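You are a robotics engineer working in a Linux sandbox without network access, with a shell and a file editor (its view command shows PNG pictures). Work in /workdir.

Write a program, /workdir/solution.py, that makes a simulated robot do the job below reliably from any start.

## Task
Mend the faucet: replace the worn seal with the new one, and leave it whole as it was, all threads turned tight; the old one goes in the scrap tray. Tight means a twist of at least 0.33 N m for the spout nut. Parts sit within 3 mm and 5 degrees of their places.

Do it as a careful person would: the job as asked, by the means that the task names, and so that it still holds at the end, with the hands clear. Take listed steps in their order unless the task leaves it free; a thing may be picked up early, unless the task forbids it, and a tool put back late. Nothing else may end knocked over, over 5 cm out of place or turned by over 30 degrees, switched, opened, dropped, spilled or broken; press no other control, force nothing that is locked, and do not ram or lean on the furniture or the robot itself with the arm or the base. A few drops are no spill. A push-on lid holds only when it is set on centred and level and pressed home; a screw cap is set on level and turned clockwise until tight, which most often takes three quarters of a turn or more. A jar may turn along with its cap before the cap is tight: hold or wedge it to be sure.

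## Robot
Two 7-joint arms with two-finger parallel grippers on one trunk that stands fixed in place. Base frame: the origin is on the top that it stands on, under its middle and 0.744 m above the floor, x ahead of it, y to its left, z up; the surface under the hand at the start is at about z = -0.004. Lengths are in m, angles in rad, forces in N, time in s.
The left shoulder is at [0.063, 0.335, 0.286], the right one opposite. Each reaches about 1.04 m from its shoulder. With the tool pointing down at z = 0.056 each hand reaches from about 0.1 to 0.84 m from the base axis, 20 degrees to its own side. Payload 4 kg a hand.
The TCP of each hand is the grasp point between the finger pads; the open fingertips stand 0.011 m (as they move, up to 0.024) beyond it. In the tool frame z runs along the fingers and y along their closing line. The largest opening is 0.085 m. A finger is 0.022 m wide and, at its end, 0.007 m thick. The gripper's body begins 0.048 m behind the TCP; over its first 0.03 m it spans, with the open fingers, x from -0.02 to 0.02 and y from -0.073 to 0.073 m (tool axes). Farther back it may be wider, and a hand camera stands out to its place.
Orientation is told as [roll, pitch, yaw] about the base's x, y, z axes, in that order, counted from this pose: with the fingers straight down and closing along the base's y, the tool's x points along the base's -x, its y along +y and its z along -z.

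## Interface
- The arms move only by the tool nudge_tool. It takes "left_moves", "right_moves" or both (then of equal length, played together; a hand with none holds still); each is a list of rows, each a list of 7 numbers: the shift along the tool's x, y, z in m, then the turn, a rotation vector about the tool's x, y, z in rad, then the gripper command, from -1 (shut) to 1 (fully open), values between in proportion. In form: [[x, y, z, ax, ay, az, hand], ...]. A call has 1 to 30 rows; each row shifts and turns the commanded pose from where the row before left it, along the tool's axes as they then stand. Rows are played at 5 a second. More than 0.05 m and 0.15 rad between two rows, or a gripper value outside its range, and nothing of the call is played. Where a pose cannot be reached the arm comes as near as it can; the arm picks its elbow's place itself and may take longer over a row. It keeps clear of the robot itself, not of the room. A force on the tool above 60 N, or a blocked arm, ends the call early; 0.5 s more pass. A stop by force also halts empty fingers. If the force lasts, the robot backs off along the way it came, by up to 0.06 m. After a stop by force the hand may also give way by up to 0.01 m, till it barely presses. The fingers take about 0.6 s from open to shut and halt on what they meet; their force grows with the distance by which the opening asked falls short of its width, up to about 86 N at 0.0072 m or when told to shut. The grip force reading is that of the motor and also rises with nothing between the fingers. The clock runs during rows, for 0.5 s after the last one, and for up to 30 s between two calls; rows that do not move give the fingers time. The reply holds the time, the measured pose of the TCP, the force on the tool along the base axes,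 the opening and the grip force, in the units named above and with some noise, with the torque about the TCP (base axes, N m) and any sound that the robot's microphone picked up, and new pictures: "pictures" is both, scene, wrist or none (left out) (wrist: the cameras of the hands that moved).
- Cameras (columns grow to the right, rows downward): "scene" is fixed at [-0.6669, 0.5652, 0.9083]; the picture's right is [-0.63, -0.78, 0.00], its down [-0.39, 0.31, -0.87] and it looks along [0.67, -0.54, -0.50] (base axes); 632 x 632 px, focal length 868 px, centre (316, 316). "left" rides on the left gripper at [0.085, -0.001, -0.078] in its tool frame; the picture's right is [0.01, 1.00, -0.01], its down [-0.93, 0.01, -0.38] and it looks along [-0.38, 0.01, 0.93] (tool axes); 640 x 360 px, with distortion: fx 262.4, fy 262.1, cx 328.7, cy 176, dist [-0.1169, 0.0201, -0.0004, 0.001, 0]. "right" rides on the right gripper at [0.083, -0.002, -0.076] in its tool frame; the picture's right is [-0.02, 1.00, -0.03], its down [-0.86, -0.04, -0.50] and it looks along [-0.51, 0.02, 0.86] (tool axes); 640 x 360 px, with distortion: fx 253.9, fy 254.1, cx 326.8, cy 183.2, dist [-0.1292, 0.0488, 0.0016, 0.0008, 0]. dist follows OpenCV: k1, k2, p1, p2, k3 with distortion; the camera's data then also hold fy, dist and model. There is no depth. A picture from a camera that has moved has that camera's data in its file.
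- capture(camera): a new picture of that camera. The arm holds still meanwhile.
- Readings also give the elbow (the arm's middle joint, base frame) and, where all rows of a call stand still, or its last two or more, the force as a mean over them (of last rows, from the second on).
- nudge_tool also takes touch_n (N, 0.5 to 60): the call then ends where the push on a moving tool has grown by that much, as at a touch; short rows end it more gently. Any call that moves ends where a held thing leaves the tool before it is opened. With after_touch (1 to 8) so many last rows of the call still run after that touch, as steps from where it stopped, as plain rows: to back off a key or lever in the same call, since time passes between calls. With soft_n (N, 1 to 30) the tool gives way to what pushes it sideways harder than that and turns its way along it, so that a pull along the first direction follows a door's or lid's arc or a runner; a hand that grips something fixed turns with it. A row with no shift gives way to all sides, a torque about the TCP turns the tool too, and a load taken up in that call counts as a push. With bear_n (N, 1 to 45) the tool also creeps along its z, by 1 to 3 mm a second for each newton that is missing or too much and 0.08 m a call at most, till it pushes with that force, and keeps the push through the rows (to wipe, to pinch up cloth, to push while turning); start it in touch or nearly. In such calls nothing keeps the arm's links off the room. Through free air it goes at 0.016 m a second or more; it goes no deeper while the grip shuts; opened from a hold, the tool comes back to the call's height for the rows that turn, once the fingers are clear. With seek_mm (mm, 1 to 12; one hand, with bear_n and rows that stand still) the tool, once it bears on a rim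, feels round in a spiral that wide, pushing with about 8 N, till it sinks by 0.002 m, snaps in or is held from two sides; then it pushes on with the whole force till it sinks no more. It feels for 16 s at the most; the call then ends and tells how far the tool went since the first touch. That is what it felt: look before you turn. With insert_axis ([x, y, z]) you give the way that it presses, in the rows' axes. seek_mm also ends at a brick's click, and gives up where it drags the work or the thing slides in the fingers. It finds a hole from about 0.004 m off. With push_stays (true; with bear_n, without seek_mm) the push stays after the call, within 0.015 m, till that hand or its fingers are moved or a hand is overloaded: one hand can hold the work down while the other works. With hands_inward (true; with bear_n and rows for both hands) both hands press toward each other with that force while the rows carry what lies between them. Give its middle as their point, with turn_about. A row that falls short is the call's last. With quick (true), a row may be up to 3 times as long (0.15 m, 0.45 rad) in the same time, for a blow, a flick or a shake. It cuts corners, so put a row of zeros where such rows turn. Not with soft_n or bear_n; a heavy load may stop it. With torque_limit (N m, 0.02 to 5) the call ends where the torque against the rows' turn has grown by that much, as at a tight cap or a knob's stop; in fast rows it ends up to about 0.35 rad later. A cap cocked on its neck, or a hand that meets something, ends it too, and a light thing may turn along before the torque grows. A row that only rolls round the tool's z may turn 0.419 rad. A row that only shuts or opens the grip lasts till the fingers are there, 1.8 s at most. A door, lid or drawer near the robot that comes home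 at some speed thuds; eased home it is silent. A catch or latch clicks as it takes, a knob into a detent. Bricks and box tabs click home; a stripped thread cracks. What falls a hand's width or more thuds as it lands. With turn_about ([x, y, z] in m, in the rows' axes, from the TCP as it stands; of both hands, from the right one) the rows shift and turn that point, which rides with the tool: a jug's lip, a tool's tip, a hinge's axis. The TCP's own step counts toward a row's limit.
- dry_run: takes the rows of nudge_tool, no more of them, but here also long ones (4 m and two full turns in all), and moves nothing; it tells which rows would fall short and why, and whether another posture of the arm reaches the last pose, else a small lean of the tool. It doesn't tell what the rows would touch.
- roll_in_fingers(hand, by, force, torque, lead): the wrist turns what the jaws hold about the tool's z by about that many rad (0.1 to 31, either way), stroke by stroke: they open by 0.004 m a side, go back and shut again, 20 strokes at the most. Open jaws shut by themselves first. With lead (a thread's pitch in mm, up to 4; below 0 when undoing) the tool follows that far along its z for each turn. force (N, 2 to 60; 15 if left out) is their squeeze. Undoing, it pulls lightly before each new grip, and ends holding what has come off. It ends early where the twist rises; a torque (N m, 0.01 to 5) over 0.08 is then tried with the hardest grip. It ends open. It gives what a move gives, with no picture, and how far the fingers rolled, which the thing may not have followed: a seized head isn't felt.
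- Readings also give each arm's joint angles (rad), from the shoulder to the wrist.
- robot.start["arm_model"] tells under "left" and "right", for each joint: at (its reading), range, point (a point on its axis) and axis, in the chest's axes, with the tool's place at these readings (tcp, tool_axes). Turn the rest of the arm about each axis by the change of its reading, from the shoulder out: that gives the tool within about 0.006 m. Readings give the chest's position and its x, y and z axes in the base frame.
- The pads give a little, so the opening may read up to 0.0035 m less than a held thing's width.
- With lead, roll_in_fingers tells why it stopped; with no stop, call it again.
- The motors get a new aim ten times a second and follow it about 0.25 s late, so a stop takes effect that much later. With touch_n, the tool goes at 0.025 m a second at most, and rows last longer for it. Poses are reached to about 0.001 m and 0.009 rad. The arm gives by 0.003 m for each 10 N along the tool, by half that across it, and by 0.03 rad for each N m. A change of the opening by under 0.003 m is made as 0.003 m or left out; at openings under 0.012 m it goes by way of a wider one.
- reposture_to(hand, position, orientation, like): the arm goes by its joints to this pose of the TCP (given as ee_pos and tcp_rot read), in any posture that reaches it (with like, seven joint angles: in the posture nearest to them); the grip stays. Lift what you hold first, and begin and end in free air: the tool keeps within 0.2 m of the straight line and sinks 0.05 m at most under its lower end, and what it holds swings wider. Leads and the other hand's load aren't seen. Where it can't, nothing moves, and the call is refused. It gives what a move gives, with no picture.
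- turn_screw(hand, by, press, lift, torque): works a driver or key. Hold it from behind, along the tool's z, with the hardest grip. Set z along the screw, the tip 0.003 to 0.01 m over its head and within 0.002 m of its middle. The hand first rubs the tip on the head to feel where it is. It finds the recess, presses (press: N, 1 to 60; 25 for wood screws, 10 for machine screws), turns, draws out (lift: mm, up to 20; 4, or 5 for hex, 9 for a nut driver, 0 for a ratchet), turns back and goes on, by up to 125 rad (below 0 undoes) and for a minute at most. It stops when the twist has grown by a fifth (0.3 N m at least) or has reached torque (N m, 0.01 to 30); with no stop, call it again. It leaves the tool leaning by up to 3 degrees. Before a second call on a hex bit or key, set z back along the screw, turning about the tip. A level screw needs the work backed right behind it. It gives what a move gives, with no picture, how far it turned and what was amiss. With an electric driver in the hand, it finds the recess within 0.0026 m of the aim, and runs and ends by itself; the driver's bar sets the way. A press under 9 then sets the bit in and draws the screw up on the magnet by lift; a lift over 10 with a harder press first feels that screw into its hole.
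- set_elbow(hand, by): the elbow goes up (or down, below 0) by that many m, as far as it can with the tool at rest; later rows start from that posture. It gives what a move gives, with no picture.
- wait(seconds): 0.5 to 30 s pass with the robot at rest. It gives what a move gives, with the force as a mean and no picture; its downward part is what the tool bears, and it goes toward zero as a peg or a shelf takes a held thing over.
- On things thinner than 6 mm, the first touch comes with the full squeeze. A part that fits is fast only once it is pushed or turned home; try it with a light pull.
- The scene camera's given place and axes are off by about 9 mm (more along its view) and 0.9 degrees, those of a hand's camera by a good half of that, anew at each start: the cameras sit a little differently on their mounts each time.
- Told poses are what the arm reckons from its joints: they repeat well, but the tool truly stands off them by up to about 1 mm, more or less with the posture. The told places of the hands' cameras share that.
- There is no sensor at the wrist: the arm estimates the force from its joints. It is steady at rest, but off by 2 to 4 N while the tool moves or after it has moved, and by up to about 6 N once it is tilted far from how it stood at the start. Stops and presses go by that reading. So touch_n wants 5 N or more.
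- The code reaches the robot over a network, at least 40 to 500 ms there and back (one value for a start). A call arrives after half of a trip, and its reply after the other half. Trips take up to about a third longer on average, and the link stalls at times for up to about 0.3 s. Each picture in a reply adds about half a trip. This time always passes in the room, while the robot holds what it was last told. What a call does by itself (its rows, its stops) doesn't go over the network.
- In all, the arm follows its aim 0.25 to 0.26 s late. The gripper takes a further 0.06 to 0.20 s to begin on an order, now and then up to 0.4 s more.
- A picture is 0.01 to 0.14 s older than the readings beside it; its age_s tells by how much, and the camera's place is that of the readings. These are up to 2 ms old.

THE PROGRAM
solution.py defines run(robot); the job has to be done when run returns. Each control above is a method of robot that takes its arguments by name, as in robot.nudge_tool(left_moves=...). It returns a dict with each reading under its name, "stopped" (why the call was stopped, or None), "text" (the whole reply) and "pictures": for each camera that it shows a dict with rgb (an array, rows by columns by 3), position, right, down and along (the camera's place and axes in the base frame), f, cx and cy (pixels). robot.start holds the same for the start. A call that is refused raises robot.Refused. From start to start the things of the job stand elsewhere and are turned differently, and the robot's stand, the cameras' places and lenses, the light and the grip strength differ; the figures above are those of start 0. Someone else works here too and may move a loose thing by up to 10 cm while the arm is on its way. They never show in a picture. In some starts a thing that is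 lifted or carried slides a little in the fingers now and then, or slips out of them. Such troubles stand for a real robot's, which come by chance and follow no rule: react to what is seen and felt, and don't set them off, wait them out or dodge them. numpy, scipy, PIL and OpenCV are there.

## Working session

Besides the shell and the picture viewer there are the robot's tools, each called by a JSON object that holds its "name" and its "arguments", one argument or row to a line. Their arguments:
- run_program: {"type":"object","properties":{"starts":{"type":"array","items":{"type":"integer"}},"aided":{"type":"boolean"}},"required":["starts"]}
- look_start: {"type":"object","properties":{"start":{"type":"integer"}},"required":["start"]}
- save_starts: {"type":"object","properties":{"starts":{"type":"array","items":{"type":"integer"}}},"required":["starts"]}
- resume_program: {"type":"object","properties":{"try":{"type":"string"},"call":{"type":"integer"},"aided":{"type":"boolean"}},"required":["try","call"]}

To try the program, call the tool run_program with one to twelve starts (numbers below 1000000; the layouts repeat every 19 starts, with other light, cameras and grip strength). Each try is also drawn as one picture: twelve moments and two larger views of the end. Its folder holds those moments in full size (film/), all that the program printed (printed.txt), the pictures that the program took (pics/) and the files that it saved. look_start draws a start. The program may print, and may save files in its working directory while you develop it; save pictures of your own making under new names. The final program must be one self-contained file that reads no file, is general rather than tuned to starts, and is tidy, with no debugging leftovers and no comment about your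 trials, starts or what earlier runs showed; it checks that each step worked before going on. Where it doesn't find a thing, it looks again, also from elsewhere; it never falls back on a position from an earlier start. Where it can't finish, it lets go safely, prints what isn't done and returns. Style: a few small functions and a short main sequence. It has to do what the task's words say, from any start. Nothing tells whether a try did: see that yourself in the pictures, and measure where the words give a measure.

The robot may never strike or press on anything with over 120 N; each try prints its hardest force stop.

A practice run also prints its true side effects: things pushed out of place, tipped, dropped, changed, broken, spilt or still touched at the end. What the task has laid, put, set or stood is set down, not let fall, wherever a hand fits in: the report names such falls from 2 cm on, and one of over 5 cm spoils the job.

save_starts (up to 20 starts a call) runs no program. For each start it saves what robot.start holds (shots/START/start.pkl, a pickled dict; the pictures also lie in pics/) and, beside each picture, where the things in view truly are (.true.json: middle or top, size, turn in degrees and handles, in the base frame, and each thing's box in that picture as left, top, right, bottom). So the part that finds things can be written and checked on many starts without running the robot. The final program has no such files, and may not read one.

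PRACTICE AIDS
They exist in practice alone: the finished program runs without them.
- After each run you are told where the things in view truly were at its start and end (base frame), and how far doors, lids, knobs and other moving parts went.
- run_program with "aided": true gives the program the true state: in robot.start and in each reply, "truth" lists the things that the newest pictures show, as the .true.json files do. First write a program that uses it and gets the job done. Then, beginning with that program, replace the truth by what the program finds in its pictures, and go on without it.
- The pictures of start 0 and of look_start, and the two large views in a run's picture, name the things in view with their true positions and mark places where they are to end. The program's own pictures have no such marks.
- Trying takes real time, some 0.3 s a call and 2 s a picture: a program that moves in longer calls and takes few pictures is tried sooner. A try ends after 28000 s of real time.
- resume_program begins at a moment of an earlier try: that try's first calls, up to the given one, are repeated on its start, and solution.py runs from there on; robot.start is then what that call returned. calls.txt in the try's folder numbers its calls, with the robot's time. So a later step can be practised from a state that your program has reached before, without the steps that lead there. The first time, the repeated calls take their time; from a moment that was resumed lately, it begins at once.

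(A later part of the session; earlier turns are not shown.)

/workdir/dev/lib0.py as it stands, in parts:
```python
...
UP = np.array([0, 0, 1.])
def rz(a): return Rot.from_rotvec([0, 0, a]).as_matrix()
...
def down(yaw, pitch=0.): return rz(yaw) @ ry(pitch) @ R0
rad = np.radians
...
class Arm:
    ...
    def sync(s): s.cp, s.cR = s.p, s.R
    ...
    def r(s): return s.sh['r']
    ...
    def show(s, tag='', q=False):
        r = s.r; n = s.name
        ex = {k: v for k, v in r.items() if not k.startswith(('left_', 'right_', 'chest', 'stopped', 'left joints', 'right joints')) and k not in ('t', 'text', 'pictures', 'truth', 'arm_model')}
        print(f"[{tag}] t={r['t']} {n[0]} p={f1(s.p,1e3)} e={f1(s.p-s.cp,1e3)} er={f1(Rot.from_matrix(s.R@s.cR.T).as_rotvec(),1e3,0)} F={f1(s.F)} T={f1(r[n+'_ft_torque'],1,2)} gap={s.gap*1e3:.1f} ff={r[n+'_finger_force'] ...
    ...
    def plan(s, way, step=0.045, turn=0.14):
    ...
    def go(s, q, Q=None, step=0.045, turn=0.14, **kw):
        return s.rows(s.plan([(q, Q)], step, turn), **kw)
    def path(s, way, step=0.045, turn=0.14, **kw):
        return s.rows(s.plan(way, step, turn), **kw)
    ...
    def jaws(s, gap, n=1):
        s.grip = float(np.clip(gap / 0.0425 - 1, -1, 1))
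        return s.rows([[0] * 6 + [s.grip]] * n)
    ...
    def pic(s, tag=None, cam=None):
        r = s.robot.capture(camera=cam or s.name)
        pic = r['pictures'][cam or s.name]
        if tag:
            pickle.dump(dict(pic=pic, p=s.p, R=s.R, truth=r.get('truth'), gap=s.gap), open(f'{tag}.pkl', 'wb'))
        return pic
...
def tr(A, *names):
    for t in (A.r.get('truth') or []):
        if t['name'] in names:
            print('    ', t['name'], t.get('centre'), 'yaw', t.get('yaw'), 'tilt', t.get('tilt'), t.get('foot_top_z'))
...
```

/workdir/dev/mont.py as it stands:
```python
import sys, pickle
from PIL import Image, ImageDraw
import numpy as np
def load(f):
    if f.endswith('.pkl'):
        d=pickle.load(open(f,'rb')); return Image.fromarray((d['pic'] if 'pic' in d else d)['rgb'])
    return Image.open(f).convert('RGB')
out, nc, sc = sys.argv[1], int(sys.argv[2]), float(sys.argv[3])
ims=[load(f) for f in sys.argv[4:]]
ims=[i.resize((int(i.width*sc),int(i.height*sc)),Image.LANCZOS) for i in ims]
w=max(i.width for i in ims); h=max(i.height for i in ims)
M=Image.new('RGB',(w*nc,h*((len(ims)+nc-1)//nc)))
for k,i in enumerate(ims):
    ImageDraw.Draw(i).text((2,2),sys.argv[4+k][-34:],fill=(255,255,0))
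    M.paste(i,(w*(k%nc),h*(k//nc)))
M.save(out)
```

View /workdir/v/a.png

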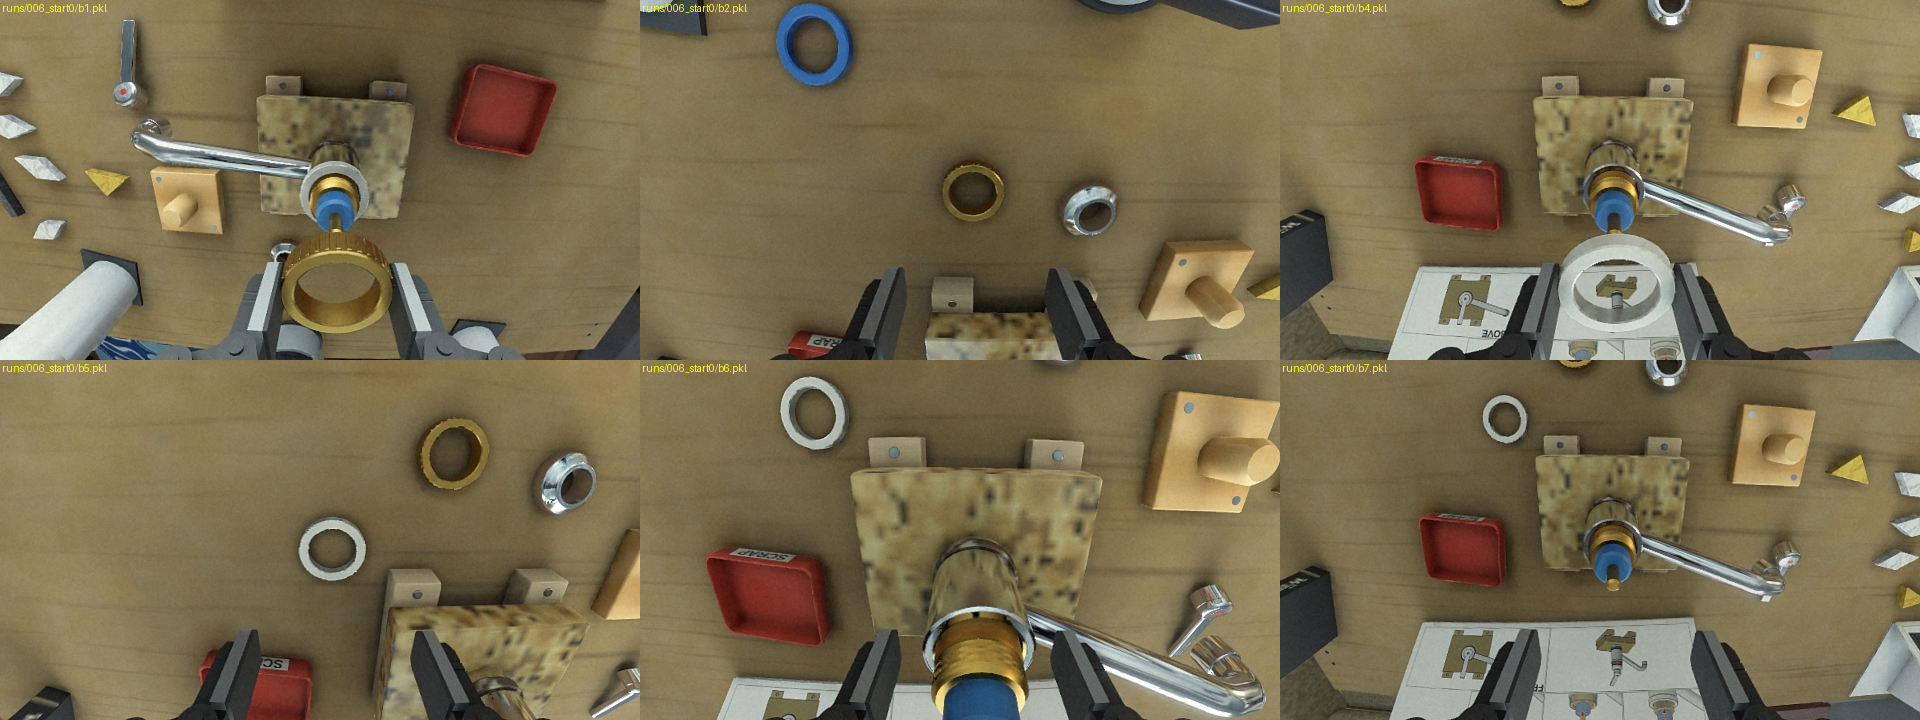

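```bash
cd /workdir
cat > dev/e6.py <<'EOF'
def run(robot):
    sh = {}
    L, Rr = Arm(robot, 'left', sh), Arm(robot, 'right', sh)
    c = np.array([0.3708, 0.010, 0]); z0 = -0.0043
    Q = down(rad(86)); g = c + rz(rad(86)) @ [0.07, 0, 0]
    Rr.go([0.36, -0.2, 0.2], down(rad(90), rad(-45))); Rr.show('obs', 1)
    L.jaws(0.04)
    L.path([(g + [0, 0, 0.25], Q), (g + [0, 0, 0.145], Q)]); L.show('above', 1)
    L.go(g + [0, 0, 0.122], step=0.003, touch_n=6); L.show('at tube'); L.pic('c0'); Rr.pic('c1')
    L.jaws(0.0); L.show('grip'); tr(L, 'spout')
    for i in range(3):
        L.go(L.cp + UP * 0.003); L.show('pull')
    for i in range(4):
        L.go(L.cp + UP * 0.03, step=0.006); L.show('pull'); tr(L, 'spout', 'worn seal')
        if i == 2: L.pic('c2')
    L.go(L.cp + UP * 0.03); L.pic('c3'); Rr.pic('c4')
    L.go(L.cp + [-0.03, 0.2, 0]); L.show('away'); tr(L, 'spout')
    s = c + [0, 0, 0.065]
    def pose(th, s=s):
        R = down(rad(95), rad(-th))
        return s - UP * 0.0045 - R @ [0.011, 0, 0.0205], R
    Rr.jaws(0.07)
    p, R = pose(50)
    Rr.go(p - R[:, 2] * 0.06, R); Rr.show('pre', 1); Rr.pic('c5')
    Rr.go(p + UP * 0.003, R, step=0.004, touch_n=6); Rr.show('at seal', 1); Rr.pic('c6'); L.pic('c7')
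    for th in (45, 42, 39, 36, 33, 30, 27):
        p, R = pose(th)
        Rr.go(p + UP * 0.003, R, turn=0.02, touch_n=6); Rr.show(f'tilt {th}')
        if Rr.r['stopped']: break
    Rr.pic('c8', 'scene')
    p, R = pose(45)
    Rr.go(p + UP * 0.003, R); Rr.show('end')
EOF
cat dev/lib0.py dev/e6.py > solution.py
```

```text
(no output)
```

{"name": "resume_program", "arguments": {
  "try": "006_start0",
  "call": 143,
  "aided": true
}}

```text
start 0: the program ran to its end; ended at 435 s after 33 calls; force stops 0; side effects: faucet spout is still touched; picture: runs/007_start0/film.png
truly, at the start (base frame, m): new seal middle [0.112, -0.19, 0.001], turned 76.0 degrees; spout middle [0.378, 0.083, 0.109], turned 85.0 degrees; slip ring middle [0.371, 0.01, 0.13], turned -80.0 degrees; spout nut middle [0.371, 0.01, 0.142], turned -80.0 degrees; trim dome middle [0.371, 0.01, 0.159], turned -80.0 degrees; faucet lever middle [0.404, 0.016, 0.191], turned -80.0 degrees; worn seal middle [0.371, 0.01, 0.065], turned -80.0 degrees; scrap tray top [0.465, -0.177, -0.001], turned -86.0 degrees; leaflet middle [0.67, -0.024, 0.135], turned -77.0 degrees
truly, at the end (base frame, m): new seal middle [0.112, -0.19, 0.001], turned 76.0 degrees; spout middle [0.348, 0.285, 0.267], turned 86.0 degrees; slip ring middle [0.29, -0.13, 0.0], turned -77.0 degrees; spout nut middle [0.2, -0.061, 0.002], turned -75.0 degrees; trim dome middle [0.2, 0.04, 0.004], turned -86.0 degrees; faucet lever middle [0.423, 0.265, 0.006], turned -82.0 degrees; worn seal middle [0.371, 0.01, 0.065], turned -80.0 degrees; scrap tray top [0.465, -0.177, -0.001], turned -86.0 degrees; scrap tray middle [0.465, -0.177, 0.008], turned -86.0 degrees; leaflet middle [0.67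, -0.024, 0.135], turned -77.0 degrees; yellow triangle tile middle [0.256, 0.309, 0.002], turned 90.0 degrees; white diamond tile middle [0.256, 0.423, 0.002], turned -106.0 degrees; white diamond tile middle [0.311, 0.461, 0.002], turned -85.0 degrees; white diamond tile middle [0.143, 0.433, 0.002], turned -55.0 degrees; black liner tile middle [0.241, 0.52, 0.002], turned 22.0 degrees; yellow triangle tile middle [0.433, 0.542, 0.002], turned -107.0 degrees
 T=[-0.01 -0.02 -0.04] gap=18.7 ff=86   
[pull] t=413.1 l p=[376.1 79.8 160.4] e=[0.4 -0.0 -0.6] er=[4 2 -5] F=[0.5 0.7 -1.4] T=[-0.30 0.11 -0.12] gap=18.7 ff=86   
     spout [0.377, 0.084, 0.146] yaw 86.0 tilt 1 [0.105, 0.188]
     worn seal [0.371, 0.01, 0.065] yaw -80.0 tilt 0 [0.06, 0.07]
[pull] t=414.6 l p=[376.6 79.6 191.3] e=[0.9 -0.2 0.3] er=[2 -0 -5] F=[-2.5 -0.6 -1.9] T=[-0.08 -0.49 -0.10] gap=18.7 ff=85   
     spout [0.377, 0.084, 0.177] yaw 86.0 tilt 1 [0.135, 0.218]
     worn seal [0.371, 0.01, 0.065] yaw -80.0 tilt 0 [0.06, 0.07]
[pull] t=416.2 l p=[376.3 79.7 221.4] e=[0.6 -0.1 0.4] er=[2 -0 -5] F=[-1.4 1.2 -1.6] T=[-0.38 -0.25 -0.07] gap=18.7 ff=86   
     spout [0.377, 0.084, 0.207] yaw 86.0 tilt 1 [0.166, 0.249]
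     worn seal [0.371, 0.01, 0.065] yaw -80.0 tilt 0 [0.06, 0.07]
[pull] t=418.0 l p=[376.2 79.8 250.6] e=[0.5 -0.0 -0.4] er=[4 -0 -5] F=[-1.1 1.4 -3.7] T=[-0.29 -0.20 -0.20] gap=18.7 ff=86   
     spout [0.377, 0.084, 0.236] yaw 86.0 tilt 1 [0.195, 0.278]
     worn seal [0.371, 0.01, 0.065] yaw -80.0 tilt 0 [0.06, 0.07]
[away] t=420.4 l p=[347.0 280.5 281.3] e=[1.3 0.7 0.3] er=[2 -2 -4] F=[0.5 0.1 0.1] T=[-0.08 -0.16 -0.08] gap=18.7 ff=86   
     spout [0.348, 0.285, 0.267] yaw 86.0 tilt 1 [0.226, 0.309]
[pre] t=422.7 r p=[374.9 -44.6 119.6] e=[-0.7 -0.2 -1.1] er=[-4 0 5] F=[0.4 0.7 -1.9] T=[0.01 -0.11 0.17] gap=70.4 ff=0 [-0.16 0.70 -0.41 2.20 -1.28 0.64 -0.45]  
[at seal] t=426.3 r p=[371.4 2.3 85.0] e=[-0.2 0.9 -0.1] er=[-2 -1 2] F=[0.1 0.9 -1.5] T=[0.15 -0.19 0.12] gap=70.4 ff=0 [-0.07 0.83 -0.48 2.19 -1.53 0.51 -0.24]  
[tilt 45] t=428.0 r p=[371.5 4.1 85.8] e=[0.1 0.8 0.0] er=[2 -3 2] F=[1.3 1.6 -0.6] T=[-0.14 -0.10 0.25] gap=70.4 ff=0   
[tilt 42] t=429.2 r p=[370.8 5.0 85.9] e=[-0.5 0.5 -0.2] er=[2 0 -0] F=[1.3 1.2 1.1] T=[-0.31 -0.12 0.30] gap=70.4 ff=0   
[tilt 39] t=430.3 r p=[371.8 5.9 86.7] e=[0.6 0.2 0.3] er=[1 -1 1] F=[1.6 0.6 -1.2] T=[0.00 -0.08 0.22] gap=70.4 ff=0   
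[tilt 36] t=431.5 r p=[371.0 7.5 86.6] e=[-0.1 0.6 0.0] er=[-3 1 -3] F=[1.7 0.2 -0.6] T=[0.00 -0.04 0.33] gap=70.4 ff=0   
[tilt 33] t=432.6 r p=[371.2 8.5 87.5] e=[0.2 0.4 0.8] er=[2 -3 -2] F=[1.9 -1.3 -0.6] T=[0.17 0.07 0.33] gap=70.4 ff=0   
[tilt 30] t=433.9 r p=[370.9 7.5 88.0] e=[0.0 0.0 0.0] er=[0 0 0] F=[1.3 -0.5 1.3] T=[0.21 0.12 0.37] gap=70.4 ff=0  stopped in row 3 (right hand): the force on the tool changed by as muc 
[end] t=435.0 r p=[371.5 3.3 85.4] e=[0.1 -0.0 -0.4] er=[-10 -2 6] F=[0.6 0.8 -0.9] T=[0.05 0.23 0.20] gap=70.4 ff=0
```

```bash
cd /workdir; head -8 runs/007_start0/printed.txt | cut -c1-200; tail -2 runs/007_start0/calls.txt; python3 dev/mont.py v/a.png 3 1 runs/007_start0/c[0-8].pkl
```

```text
[obs] t=401.4 r p=[359.4 -200.2 199.6] e=[-0.6 -0.2 -0.4] er=[-5 7 0] F=[0.3 2.1 -1.2] T=[-0.05 -0.17 0.02] gap=85.1 ff=0 [-0.43 0.35 -0.18 2.21 -0.84 1.02 -0.70]  
[above] t=405.7 l p=[375.8 79.6 144.8] e=[0.1 -0.2 -0.2] er=[4 1 -5] F=[-0.7 0.9 0.9] T=[-0.41 -0.18 -0.08] gap=40.0 ff=0 [0.14 0.56 -0.77 1.87 0.48 0.91 0.51]  
[at tube] t=407.8 l p=[376.1 80.0 121.9] e=[0.4 0.2 -0.1] er=[4 -0 -5] F=[-1.1 1.1 2.9] T=[-0.13 -0.21 -0.14] gap=39.6 ff=0   
[grip] t=409.3 l p=[376.1 79.9 121.9] e=[0.4 0.1 -0.1] er=[2 -0 -7] F=[-1.6 0.7 3.1] T=[-0.22 -0.23 -0.15] gap=18.7 ff=86   
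     spout [0.377, 0.084, 0.108] yaw 86.0 tilt 2 [0.066, 0.149]
[pull] t=410.1 l p=[375.9 79.8 124.1] e=[0.2 -0.0 -0.9] er=[4 2 -5] F=[0.1 -0.5 -0.3] T=[-0.07 0.01 -0.09] gap=18.7 ff=86   
[pull] t=410.8 l p=[375.7 80.1 126.5] e=[0.0 0.3 -1.5] er=[4 -0 -5] F=[-0.9 -0.5 -1.2] T=[-0.13 -0.16 -0.10] gap=18.7 ff=85   
[pull] t=411.5 l p=[376.0 79.7 130.5] e=[0.3 -0.1 -0.5] er=[4 -0 -5] F=[0.3 -0.1 -1.4] T=[-0.01 -0.02 -0.04] gap=18.7 ff=86   
175 433.9 s capture
176 435.0 s nudge_tool
```

View /workdir/v/a.png

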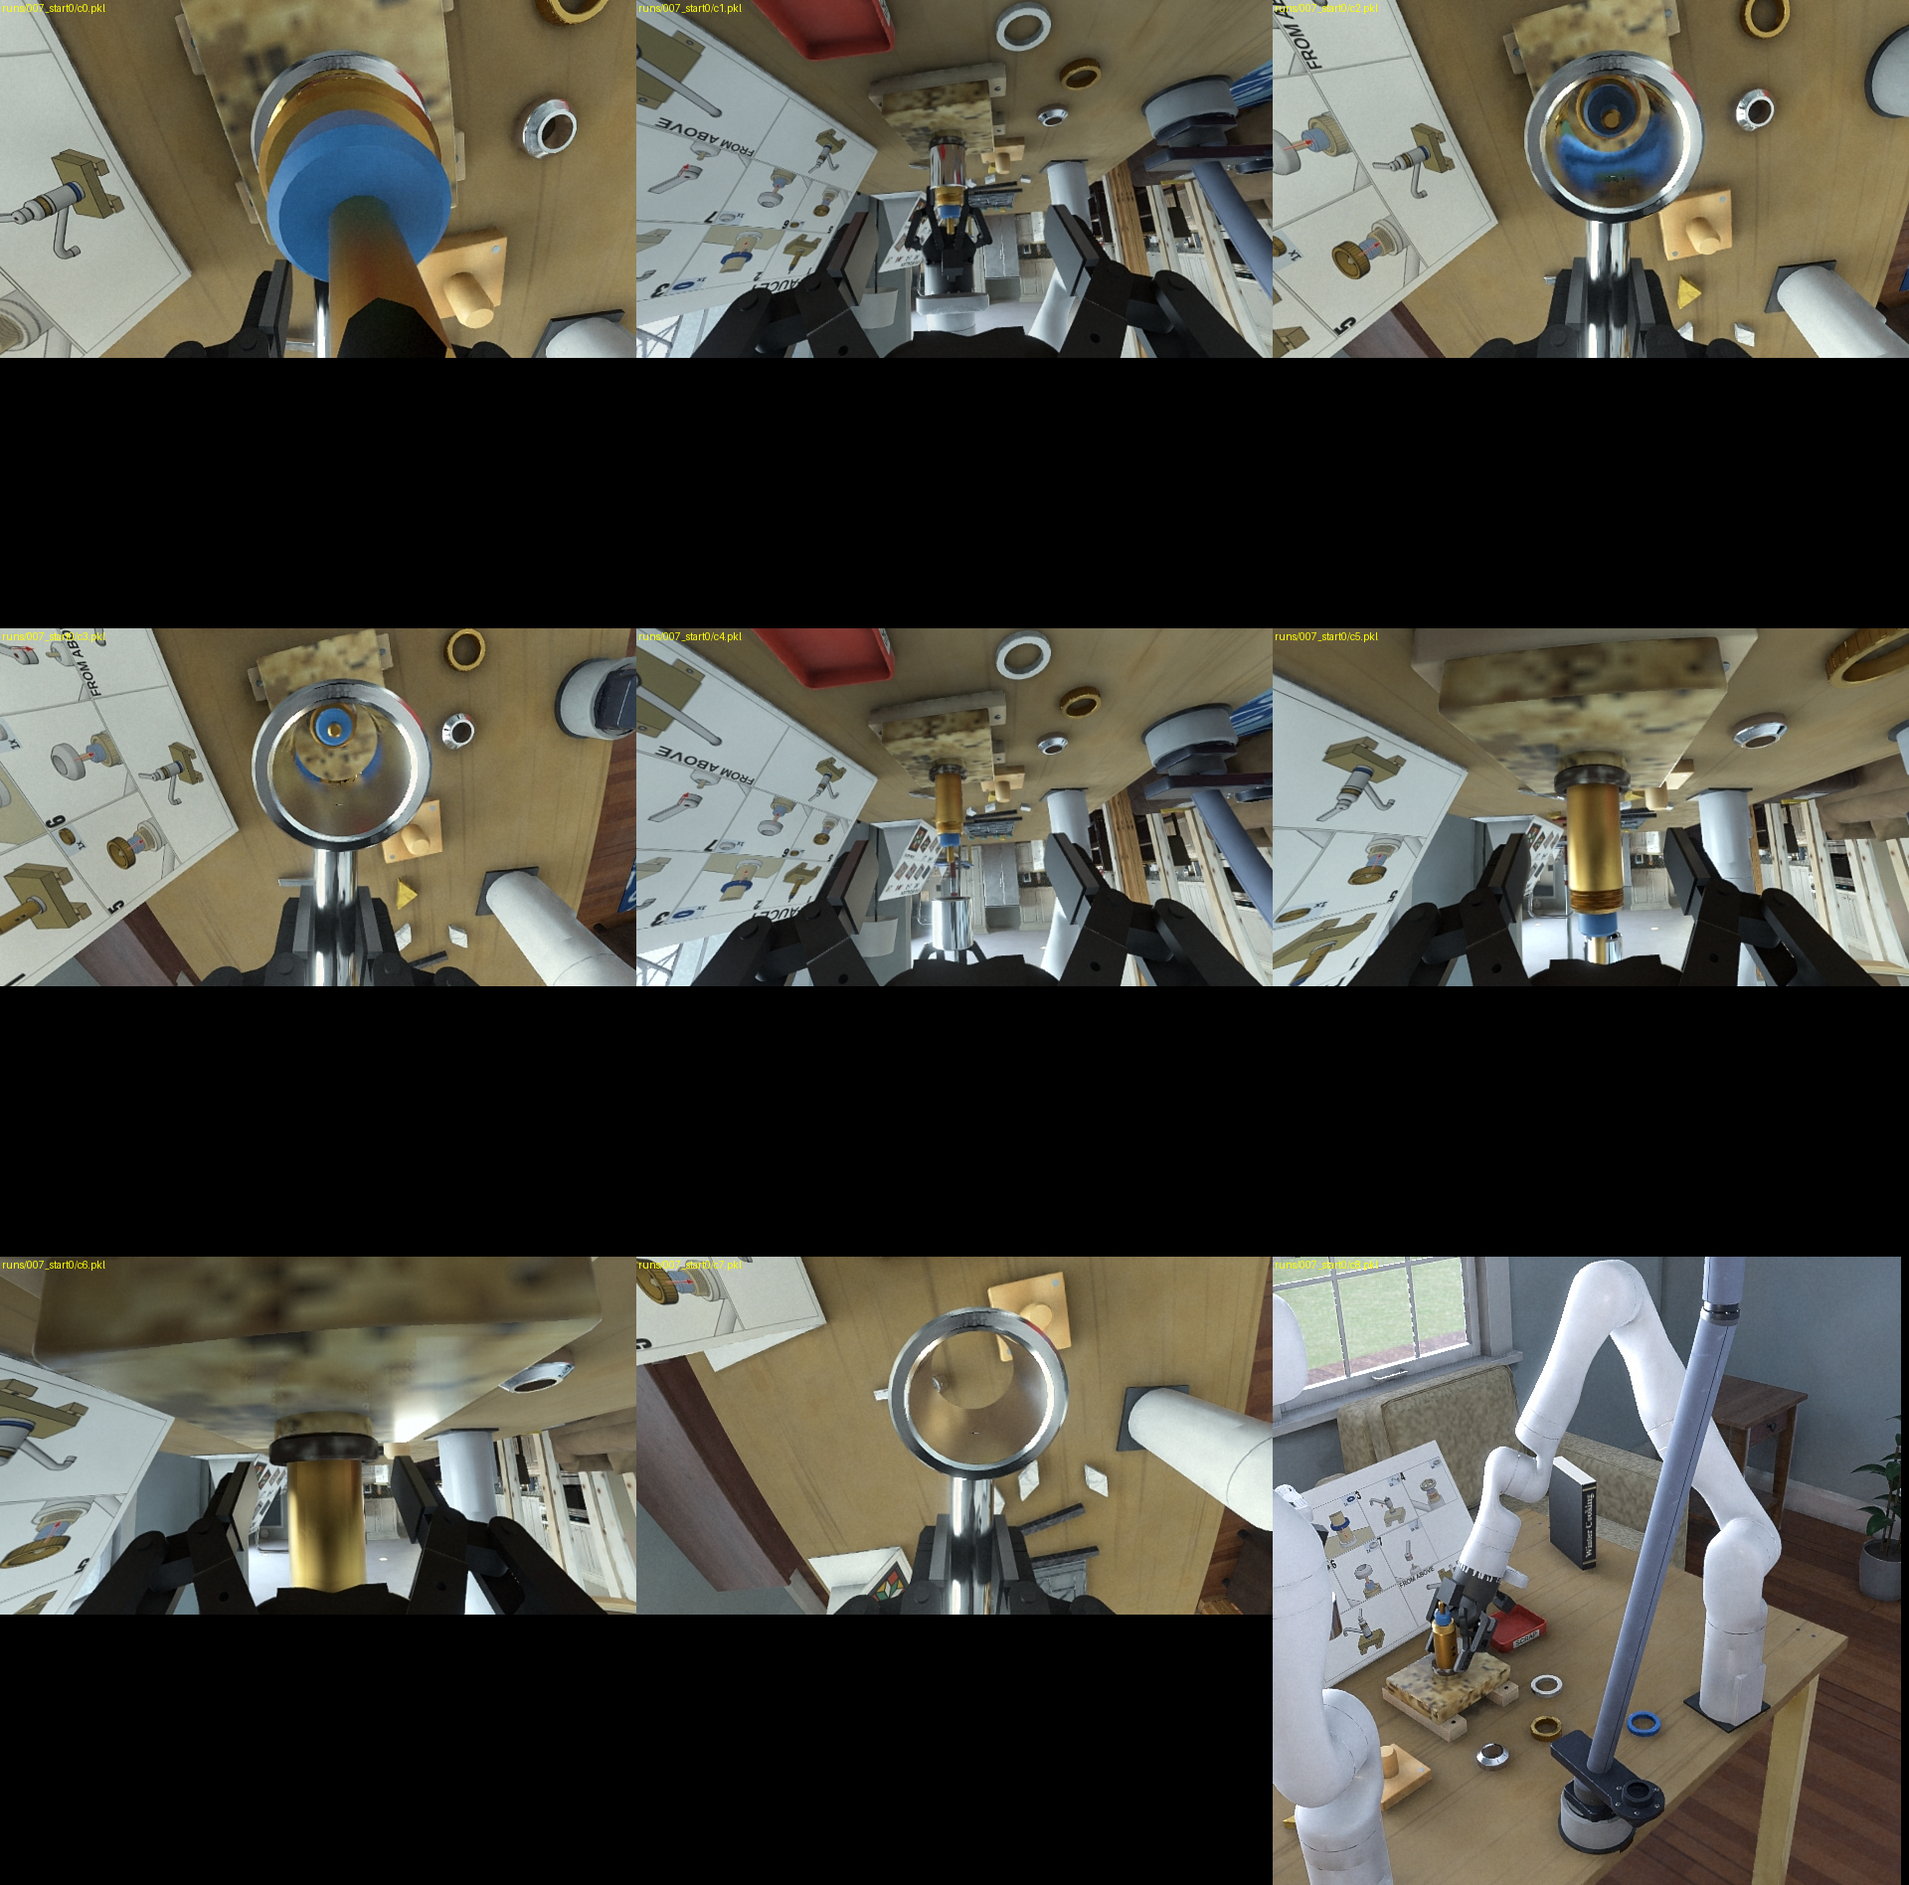

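```bash
cd /workdir
cat > dev/e7.py <<'EOF'
def run(robot):
    sh = {}
    L, Rr = Arm(robot, 'left', sh), Arm(robot, 'right', sh)
    c = np.array([0.3708, 0.010, 0]); z0 = -0.0043
    s = c + [0, 0, 0.065]
    def pose(th, s=s, yaw=95):
        R = down(rad(yaw), rad(-th))
        return s - UP * 0.0045 - rz(rad(yaw)) @ [0.002, 0, 0] - R @ [0.011, 0, 0.0205], R
    p, R = pose(38)
    Rr.go(p, R); Rr.show('at')
    for g in (0.054, 0.051, 0.048):
        Rr.jaws(g); Rr.show('grip')
    Rr.pic('d0')
    for i in range(5):
        Rr.go(Rr.cp + UP * 0.003); Rr.show('pull'); tr(Rr, 'worn seal')
    for i in range(4):
        Rr.go(Rr.cp + UP * 0.035, step=0.007); Rr.show('pull'); tr(Rr, 'worn seal')
    Rr.pic('d1')
    # tray
    p, R = pose(38, np.array([0.465, -0.177, 0.004]), 85)
    Rr.path([([*p[:2], Rr.cp[2]], R), (p + UP * 0.04, R)]); Rr.show('over tray', 1)
    Rr.go(p - UP * 0.004, step=0.003, touch_n=6); Rr.show('tray'); tr(Rr, 'worn seal'); Rr.pic('d2')
    Rr.jaws(0.06); tr(Rr, 'worn seal')
    Rr.go(Rr.cp + UP * 0.15); Rr.pic('d3')
    # new seal from above, staged
    Q = down(rad(150))
    n = np.array([0.112, -0.19, 0])
    Rr.path([([0.3, -0.2, 0.25], Q), (n + UP * 0.2, Q), (n + UP * 0.06, Q)]); Rr.show('over new', 1); Rr.pic('d4')
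    Rr.go(n + UP * (z0 + 0.0215), step=0.005, touch_n=8); Rr.show('at new', 1)
    print(Rr.r['text'])
EOF
cat dev/lib0.py dev/e7.py > solution.py
```

```text
(no output)
```

{"name": "resume_program", "arguments": {
  "try": "007_start0",
  "call": 176,
  "aided": true
}}

```text
start 0: the program ran to its end; ended at 463 s after 24 calls; force stops 0; side effects: faucet spout is still touched; picture: runs/008_start0/film.png
truly, at the start (base frame, m): new seal middle [0.112, -0.19, 0.001], turned 76.0 degrees; spout middle [0.378, 0.083, 0.109], turned 85.0 degrees; slip ring middle [0.371, 0.01, 0.13], turned -80.0 degrees; spout nut middle [0.371, 0.01, 0.142], turned -80.0 degrees; trim dome middle [0.371, 0.01, 0.159], turned -80.0 degrees; faucet lever middle [0.404, 0.016, 0.191], turned -80.0 degrees; worn seal middle [0.371, 0.01, 0.065], turned -80.0 degrees; scrap tray top [0.465, -0.177, -0.001], turned -86.0 degrees; leaflet middle [0.67, -0.024, 0.135], turned -77.0 degrees
truly, at the end (base frame, m): new seal middle [0.112, -0.19, 0.001], turned 76.0 degrees; spout middle [0.347, 0.283, 0.264], turned 86.0 degrees; slip ring middle [0.29, -0.13, 0.0], turned -77.0 degrees; spout nut middle [0.2, -0.061, 0.002], turned -75.0 degrees; trim dome middle [0.2, 0.04, 0.004], turned -86.0 degrees; faucet lever middle [0.423, 0.265, 0.006], turned -82.0 degrees; worn seal middle [0.464, -0.177, 0.004], turned -90.0 degrees; scrap tray top [0.462, -0.177, -0.001], turned -86.0 degrees; yellow triangle tile middle [0.256, 0.309, 0.002], turned 90.0 degrees; white diamond tile middle [0.143, 0.433, 0.002], turned -55.0 degrees; scrap tray middle [0.462, -0.177, 0.008], turned -86.0 degrees
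 seal [0.37, 0.012, 0.149] yaw -79.0 tilt 0 [0.144, 0.154]
[pull] t=447.4 r p=[370.9 3.6 202.9] e=[-0.4 -0.5 -0.5] er=[6 -2 2] F=[0.4 0.6 -1.7] T=[0.20 -0.10 0.19] gap=48.0 ff=4   
     worn seal [0.37, 0.01, 0.184] yaw -79.0 tilt 0 [0.179, 0.189]
[pull] t=449.0 r p=[371.1 3.2 237.1] e=[-0.2 -0.9 -1.3] er=[5 -1 1] F=[0.0 1.4 -0.7] T=[-0.12 -0.17 0.09] gap=48.0 ff=4   
     worn seal [0.371, 0.009, 0.218] yaw -79.0 tilt 0 [0.213, 0.224]
[over tray] t=451.6 r p=[464.4 -183.5 61.0] e=[-0.1 -0.6 -1.4] er=[7 1 3] F=[0.0 3.0 0.8] T=[-0.35 -0.13 0.13] gap=48.0 ff=4 [-0.26 0.75 -0.21 2.05 -1.01 0.64 -0.63]  
[tray] t=455.2 r p=[464.7 -182.5 22.9] e=[0.0 0.0 0.0] er=[0 0 0] F=[1.0 0.2 2.6] T=[-0.25 -0.08 0.36] gap=48.0 ff=4  stopped in row 15 (right hand): the force on the tool changed by as mu 
     worn seal [0.465, -0.176, 0.005] yaw -89.0 tilt 0 [0.0, 0.01]
     worn seal [0.465, -0.177, 0.004] yaw -90.0 tilt 0 [-0.001, 0.009]
[over new] t=462.2 r p=[112.3 -189.1 158.8] e=[0.3 0.9 98.8] er=[-3 -1 -2] F=[1.4 2.1 1.2] T=[-0.36 0.24 0.22] gap=60.1 ff=0 [0.08 -0.23 -0.89 2.53 -0.25 0.78 -1.30]  {'right hand out of reach, approached as far as the arm can': 'row 17 (row 17: joint 4 at its end (1 is at the shoulder); short by 0.029 m and 0.0 rad)'}
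[at new] t=463.3 r p=[112.9 -188.0 155.6] e=[0.9 2.0 138.4] er=[-7 -2 -0] F=[-0.1 0.4 2.4] T=[-0.12 -0.17 0.03] gap=60.1 ff=0 [-0.31 -0.40 -1.07 2.53 -0.46 0.86 -0.94]  {'right hand out of reach, approached as far as the arm can': 'row 2 (row 2: joint 4 at its end (1 is at the shoulder); short by 0.006 m and 0.0 rad)'}
t: 463.3
left_ee_pos: [0.3467, 0.2799, 0.2806]
left_tcp_rot: [0.0, -0.002, 1.496]
left_force: [0.0, 0.7, -1.4]
left_ft_torque: [-0.23, -0.19, -0.01]
left_finger_gap: 0.0187
left_finger_force: 86.1
left_joint angles: [-0.634, 0.026, -0.812, 1.932, 0.023, 1.19, 1.459]
left_elbow: [0.061, 0.3398, 0.707]
right_ee_pos: [0.1129, -0.188, 0.1556]
right_tcp_rot: [0.005, 0.005, 2.618]
right_force: [-0.1, 0.4, 2.4]
right_ft_torque: [-0.12, -0.17, 0.03]
right_finger_gap: 0.0601
right_finger_force: 0.0
right_joint angles: [-0.314, -0.398, -1.075, 2.531, -0.456, 0.864, -0.941]
right_elbow: [-0.103, -0.2862, 0.672]
right hand out of reach, approached as far as the arm can: row 2 (row 2: joint 4 at its end (1 is at the shoulder); short by 0.006 m and 0.0 rad)
right joints allow a turn about the tool's z of: [0.873, -4.363]
chest position: [-0.0, 0.0001, 0.2857]
chest axes: [[1.0, 0.0, 0.0], [0.0, 1.0, 0.0], [0.0, 0.0, 1.0]]
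```

```bash
cd /workdir; head -17 runs/008_start0/printed.txt | cut -c1-200; tail -26 runs/008_start0/calls.txt | tr '\n' ';'; python3 dev/mont.py v/a.png 3 0.8 runs/008_start0/d[0-8].pkl
```

```text
[at] t=435.7 r p=[371.5 4.6 82.8] e=[0.2 0.5 -0.6] er=[5 -3 0] F=[0.3 -0.2 -0.8] T=[0.20 -0.12 0.15] gap=70.4 ff=0   
[grip] t=436.8 r p=[371.5 4.8 83.0] e=[0.2 0.7 -0.4] er=[5 -3 0] F=[0.4 -0.3 -0.9] T=[0.22 -0.11 0.17] gap=54.3 ff=0   
[grip] t=438.1 r p=[371.1 4.8 83.0] e=[-0.2 0.7 -0.4] er=[5 -1 2] F=[-0.9 -0.7 -1.3] T=[0.38 -0.08 0.12] gap=51.7 ff=2   
[grip] t=439.0 r p=[371.1 4.7 83.0] e=[-0.2 0.6 -0.4] er=[5 -1 1] F=[-0.2 -0.5 -1.2] T=[0.32 -0.01 0.11] gap=51.3 ff=29   
[pull] t=439.8 r p=[371.1 4.7 83.1] e=[-0.2 0.6 -3.3] er=[5 -1 1] F=[0.3 0.0 -11.0] T=[0.40 -0.15 0.18] gap=51.3 ff=28   
     worn seal [0.371, 0.01, 0.065] yaw -80.0 tilt 0 [0.06, 0.07]
[pull] t=440.6 r p=[371.4 4.6 83.6] e=[0.1 0.5 -5.8] er=[-0 -0 -0] F=[0.3 -1.7 -21.0] T=[0.24 -0.10 0.14] gap=51.3 ff=29   
     worn seal [0.371, 0.01, 0.066] yaw -80.0 tilt 0 [0.06, 0.071]
[pull] t=441.3 r p=[371.2 4.8 86.8] e=[-0.1 0.7 -5.6] er=[-0 -0 -0] F=[-1.0 -2.0 -20.4] T=[-0.21 -0.09 0.06] gap=51.3 ff=28   
     worn seal [0.371, 0.01, 0.069] yaw -80.0 tilt 0 [0.064, 0.074]
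[pull] t=442.1 r p=[371.0 5.7 91.5] e=[-0.3 1.6 -3.9] er=[4 0 3] F=[-1.5 -0.7 -17.0] T=[0.15 -0.13 0.15] gap=51.3 ff=27   
     worn seal [0.37, 0.011, 0.073] yaw -80.0 tilt 0 [0.068, 0.078]
[pull] t=442.8 r p=[371.0 5.5 92.7] e=[-0.3 1.4 -5.7] er=[4 0 2] F=[-0.8 0.8 -20.1] T=[0.15 -0.18 0.08] gap=51.3 ff=28   
     worn seal [0.37, 0.011, 0.075] yaw -80.0 tilt 0 [0.07, 0.08]
[pull] t=444.4 r p=[371.1 5.6 128.5] e=[-0.2 1.5 -4.9] er=[2 2 3] F=[1.5 2.9 -16.5] T=[-0.13 0.00 -0.01] gap=51.3 ff=27   
     worn seal [0.37, 0.011, 0.11] yaw -80.0 tilt 0 [0.105, 0.115]
[pull] t=445.9 r p=[370.9 5.8 167.4] e=[-0.4 1.7 -1.0] er=[7 -1 3] F=[1.1 4.5 -8.5] T=[0.19 -0.24 0.17] gap=49.5 ff=16   
175 433.7 s capture;176 434.9 s nudge_tool;177 435.7 s nudge_tool;178 436.8 s nudge_tool;179 438.1 s nudge_tool;180 439.0 s nudge_tool;181 439.1 s capture;182 439.8 s nudge_tool;183 440.6 s nudge_tool;184 441.3 s nudge_tool;185 442.1 s nudge_tool;186 442.8 s nudge_tool;187 444.4 s nudge_tool;188 445.9 s nudge_tool;189 447.4 s nudge_tool;190 449.0 s nudge_tool;191 449.0 s capture;192 451.6 s nudge_tool;193 455.2 s nudge_tool;194 455.2 s capture;195 456.2 s nudge_tool;196 457.7 s nudge_tool;197 457.8 s capture;198 462.2 s nudge_tool;199 462.2 s capture;200 463.3 s nudge_tool;
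```

View /workdir/v/a.png

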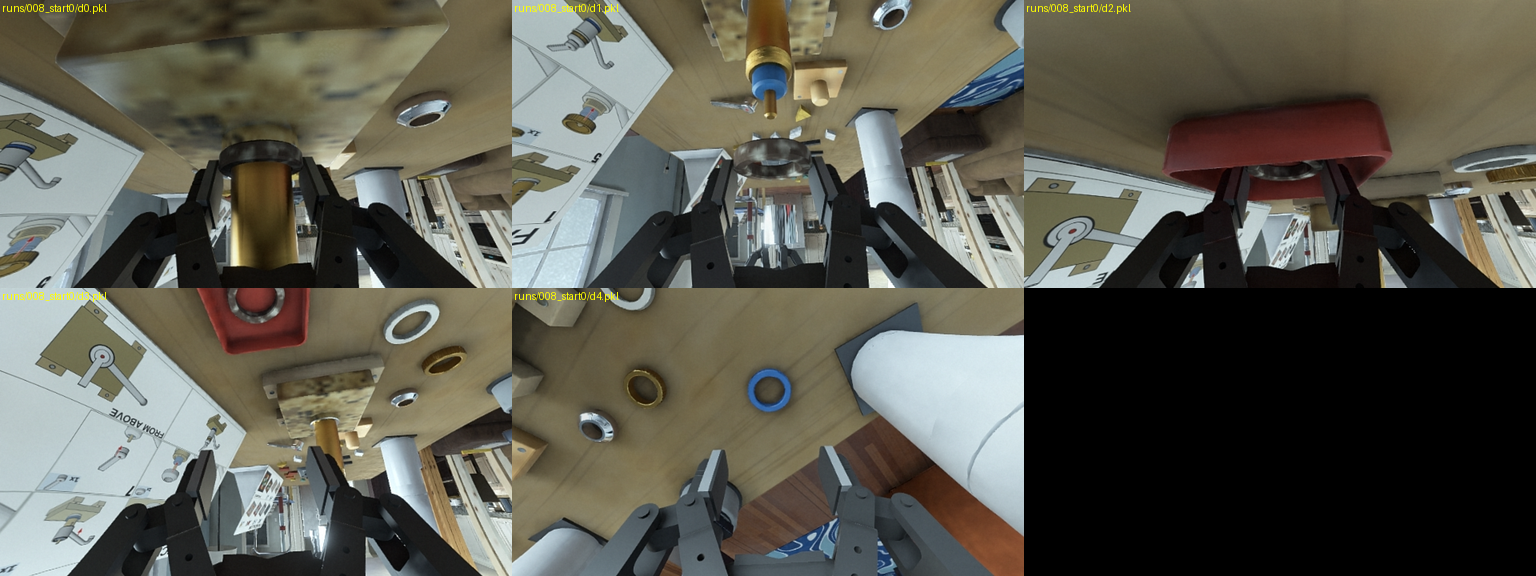

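```bash
cd /workdir
cat > dev/e8.py <<'EOF'
def run(robot):
    sh = {}
    L, Rr = Arm(robot, 'left', sh), Arm(robot, 'right', sh)
    c = np.array([0.3708, 0.010, 0]); z0 = -0.0043
    s = c + [0, 0, 0.065]
    tr(L, 'spout')
    def pose(th, s=s, yaw=95):
        R = down(rad(yaw), rad(-th))
        return s - UP * 0.0045 - rz(rad(yaw)) @ [0.002, 0, 0] - R @ [0.011, 0, 0.0205], R
    n = np.array([0.112, -0.19, z0 + 0.0055])
    Rr.go([0.3, -0.2, 0.25]); Rr.sync()
    for yaw in (190, 100, 300):
        p, R = pose(38, n, yaw)
        t = time.time()
        r = robot.dry_run(right_moves=[list(map(float, x)) for x in Rr.plan([(p + UP * 0.15, R), (p, R)], 1, 3)])
        print(yaw, {k: v for k, v in r.items() if k != 'truth'}, time.time() - t)
    p, R = pose(38, n, 190)
    Rr.jaws(0.07)
    Rr.path([(p + UP * 0.15, R), (p + UP * 0.04, R)]); Rr.show('over', 1); Rr.pic('e0')
    Rr.go(p - UP * 0.005, step=0.004, touch_n=6); Rr.show('touch', 1); print(p)
    Rr.go(p); Rr.show('at')
    Rr.jaws(0.0515); Rr.show('grip'); tr(Rr, 'new seal'); Rr.pic('e1')
    Rr.go(p + UP * 0.25); tr(Rr, 'new seal')
    p, R = pose(38)
    Rr.path([(p + UP * 0.18, R), (p + UP * 0.135, R)]); Rr.show('above', 1); tr(Rr, 'new seal'); Rr.pic('e2')
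    for z in (0.1, 0.08, 0.06, 0.03, 0.003):
        Rr.go(p + UP * z, step=0.005, touch_n=8); Rr.show('down'); tr(Rr, 'new seal')
    for i in range(4):
        Rr.go(Rr.cp - UP * 0.002); Rr.show('press'); tr(Rr, 'new seal')
    Rr.pic('e3')
    Rr.go(p); Rr.jaws(0.07); tr(Rr, 'new seal')
    Rr.path([(p - R[:, 2] * 0.1, R), ([0.36, -0.2, 0.2], down(rad(90), rad(-45)))]); Rr.pic('e4')
    L.pic('e5'); L.show(); tr(L, 'spout')
    Q = down(rad(86)); g = c + rz(rad(86)) @ [0.07, 0, 0]
    L.go(g + UP * 0.28, Q)
    for z in (0.25, 0.22, 0.2, 0.18, 0.15, 0.125):
        L.go(g + UP * z, step=0.005, touch_n=10); L.show('down'); tr(L, 'spout')
        if L.r['stopped']: break
    for i in range(4):
        L.go(L.cp - UP * 0.002); L.show('press'); tr(L, 'spout')
    Rr.pic('e6')
EOF
cat dev/lib0.py dev/e8.py > solution.py
```

```text
(no output)
```

{"name": "resume_program", "arguments": {
  "try": "008_start0",
  "call": 196,
  "aided": true
}}

```text
start 0: the program ran to its end; ended at 505 s after 41 calls; force stops 0; side effects: faucet spout is still touched; picture: runs/009_start0/film.png
truly, at the start (base frame, m): new seal middle [0.112, -0.19, 0.001], turned 76.0 degrees; spout middle [0.378, 0.083, 0.109], turned 85.0 degrees; slip ring middle [0.371, 0.01, 0.13], turned -80.0 degrees; spout nut middle [0.371, 0.01, 0.142], turned -80.0 degrees; trim dome middle [0.371, 0.01, 0.159], turned -80.0 degrees; faucet lever middle [0.404, 0.016, 0.191], turned -80.0 degrees; worn seal middle [0.371, 0.01, 0.065], turned -80.0 degrees; scrap tray top [0.465, -0.177, -0.001], turned -86.0 degrees; leaflet middle [0.67, -0.024, 0.135], turned -77.0 degrees
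truly, at the end (base frame, m): new seal middle [0.371, 0.009, 0.065], turned -19.0 degrees; spout middle [0.376, 0.084, 0.107], turned 86.0 degrees; slip ring middle [0.29, -0.13, 0.0], turned -77.0 degrees; spout nut middle [0.2, -0.061, 0.002], turned -75.0 degrees; trim dome middle [0.2, 0.04, 0.004], turned -86.0 degrees; faucet lever middle [0.423, 0.265, 0.006], turned -82.0 degrees; worn seal middle [0.464, -0.177, 0.004], turned -90.0 degrees; scrap tray top [0.462, -0.177, -0.001], turned -86.0 degrees; scrap tray middle [0.462, -0.177, 0.008], turned -86.0 degrees; yellow triangle tile middle [0.256, 0.309, 0.002], turned 90.0 degrees; leaflet middle [0.67, -0.024, 0.135], turned -77.0 degrees; white diamond tile middle [0.256, 0.423, 0.002], turned -106.0 degrees; book winter cooking middle [0.632, -0.457, 0.096], turned -100.0 degrees; white diamond tile middle [0.311, 0.461, 0.002], turned -85.0 degrees; white diamond tile middle [0.143, 0.433, 0.002], turned -55.0 degrees
=[371.2 2.7 80.8] e=[-0.1 -1.4 0.4] er=[-1 1 1] F=[1.5 1.3 0.8] T=[0.00 -0.05 0.28] gap=51.9 ff=1   
     new seal [0.37, 0.009, 0.065] yaw -19.0 tilt 0 [0.06, 0.07]
[press] t=485.6 r p=[371.3 2.5 78.9] e=[-0.0 -1.6 0.5] er=[-3 1 1] F=[1.3 0.8 0.6] T=[0.00 -0.04 0.23] gap=51.9 ff=1   
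     new seal [0.37, 0.009, 0.065] yaw -18.0 tilt 0 [0.06, 0.07]
     new seal [0.371, 0.009, 0.065] yaw -19.0 tilt 0 [0.06, 0.07]
[] t=489.5 l p=[346.8 279.8 280.6] e=[0.1 -0.1 0.0] er=[0 -0 -2] F=[-0.4 1.0 -0.8] T=[-0.29 -0.24 0.01] gap=18.7 ff=86   
     spout [0.347, 0.283, 0.264] yaw 86.0 tilt 1 [0.223, 0.305]
[down] t=493.6 l p=[375.1 80.8 249.8] e=[-0.6 1.0 -0.2] er=[1 2 -7] F=[0.5 -2.5 -0.3] T=[0.22 0.00 -0.12] gap=18.7 ff=86   
     spout [0.376, 0.084, 0.233] yaw 86.0 tilt 1 [0.192, 0.274]
[down] t=495.4 l p=[374.8 80.6 219.9] e=[-0.9 0.8 -0.1] er=[3 2 -7] F=[0.1 -0.4 -0.1] T=[-0.17 0.00 -0.09] gap=18.7 ff=86   
     spout [0.375, 0.084, 0.203] yaw 86.0 tilt 1 [0.162, 0.244]
[down] t=497.5 l p=[375.3 79.5 200.2] e=[-0.4 -0.3 0.2] er=[3 -0 -6] F=[2.4 1.1 0.3] T=[-0.29 0.21 -0.15] gap=18.7 ff=86   
     spout [0.376, 0.082, 0.184] yaw 86.0 tilt 1 [0.143, 0.224]
[down] t=499.0 l p=[375.5 80.1 180.1] e=[-0.2 0.3 0.1] er=[3 -0 -6] F=[-1.3 -0.4 0.9] T=[0.01 -0.30 -0.11] gap=18.7 ff=86   
     spout [0.376, 0.083, 0.163] yaw 86.0 tilt 1 [0.123, 0.204]
[down] t=500.8 l p=[375.2 80.3 150.2] e=[-0.5 0.5 0.2] er=[3 -0 -4] F=[-0.2 1.2 1.0] T=[-0.27 -0.17 -0.12] gap=18.7 ff=86   
     spout [0.376, 0.083, 0.134] yaw 86.0 tilt 1 [0.093, 0.174]
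[down] t=502.3 l p=[375.1 80.3 125.3] e=[-0.6 0.5 0.3] er=[3 -0 -6] F=[0.0 1.9 1.1] T=[-0.32 -0.07 -0.11] gap=18.7 ff=86   
     spout [0.376, 0.083, 0.109] yaw 86.0 tilt 1 [0.068, 0.149]
[press] t=503.1 l p=[375.3 80.4 125.0] e=[-0.4 0.6 2.0] er=[-0 -2 -5] F=[-0.3 4.3 5.2] T=[-0.44 -0.22 -0.13] gap=18.7 ff=86   
     spout [0.376, 0.083, 0.108] yaw 86.0 tilt 1 [0.067, 0.149]
[press] t=503.8 l p=[375.3 80.6 124.8] e=[-0.4 0.8 3.8] er=[-3 -4 -5] F=[-1.3 5.9 8.9] T=[-0.60 -0.18 -0.14] gap=18.7 ff=86   
     spout [0.376, 0.083, 0.108] yaw 86.0 tilt 1 [0.067, 0.149]
[press] t=504.6 l p=[375.6 80.7 124.5] e=[-0.1 0.9 5.5] er=[-7 -3 -7] F=[-1.8 7.3 13.7] T=[-0.77 -0.06 -0.19] gap=18.7 ff=87   
     spout [0.376, 0.084, 0.108] yaw 86.0 tilt 2 [0.066, 0.149]
[press] t=505.3 l p=[375.6 81.0 124.2] e=[-0.1 1.2 7.2] er=[-14 -4 -7] F=[-3.1 7.7 18.6] T=[-0.51 -0.11 -0.39] gap=18.7 ff=86   
     spout [0.376, 0.084, 0.107] yaw 86.0 tilt 2 [0.065, 0.15]
```

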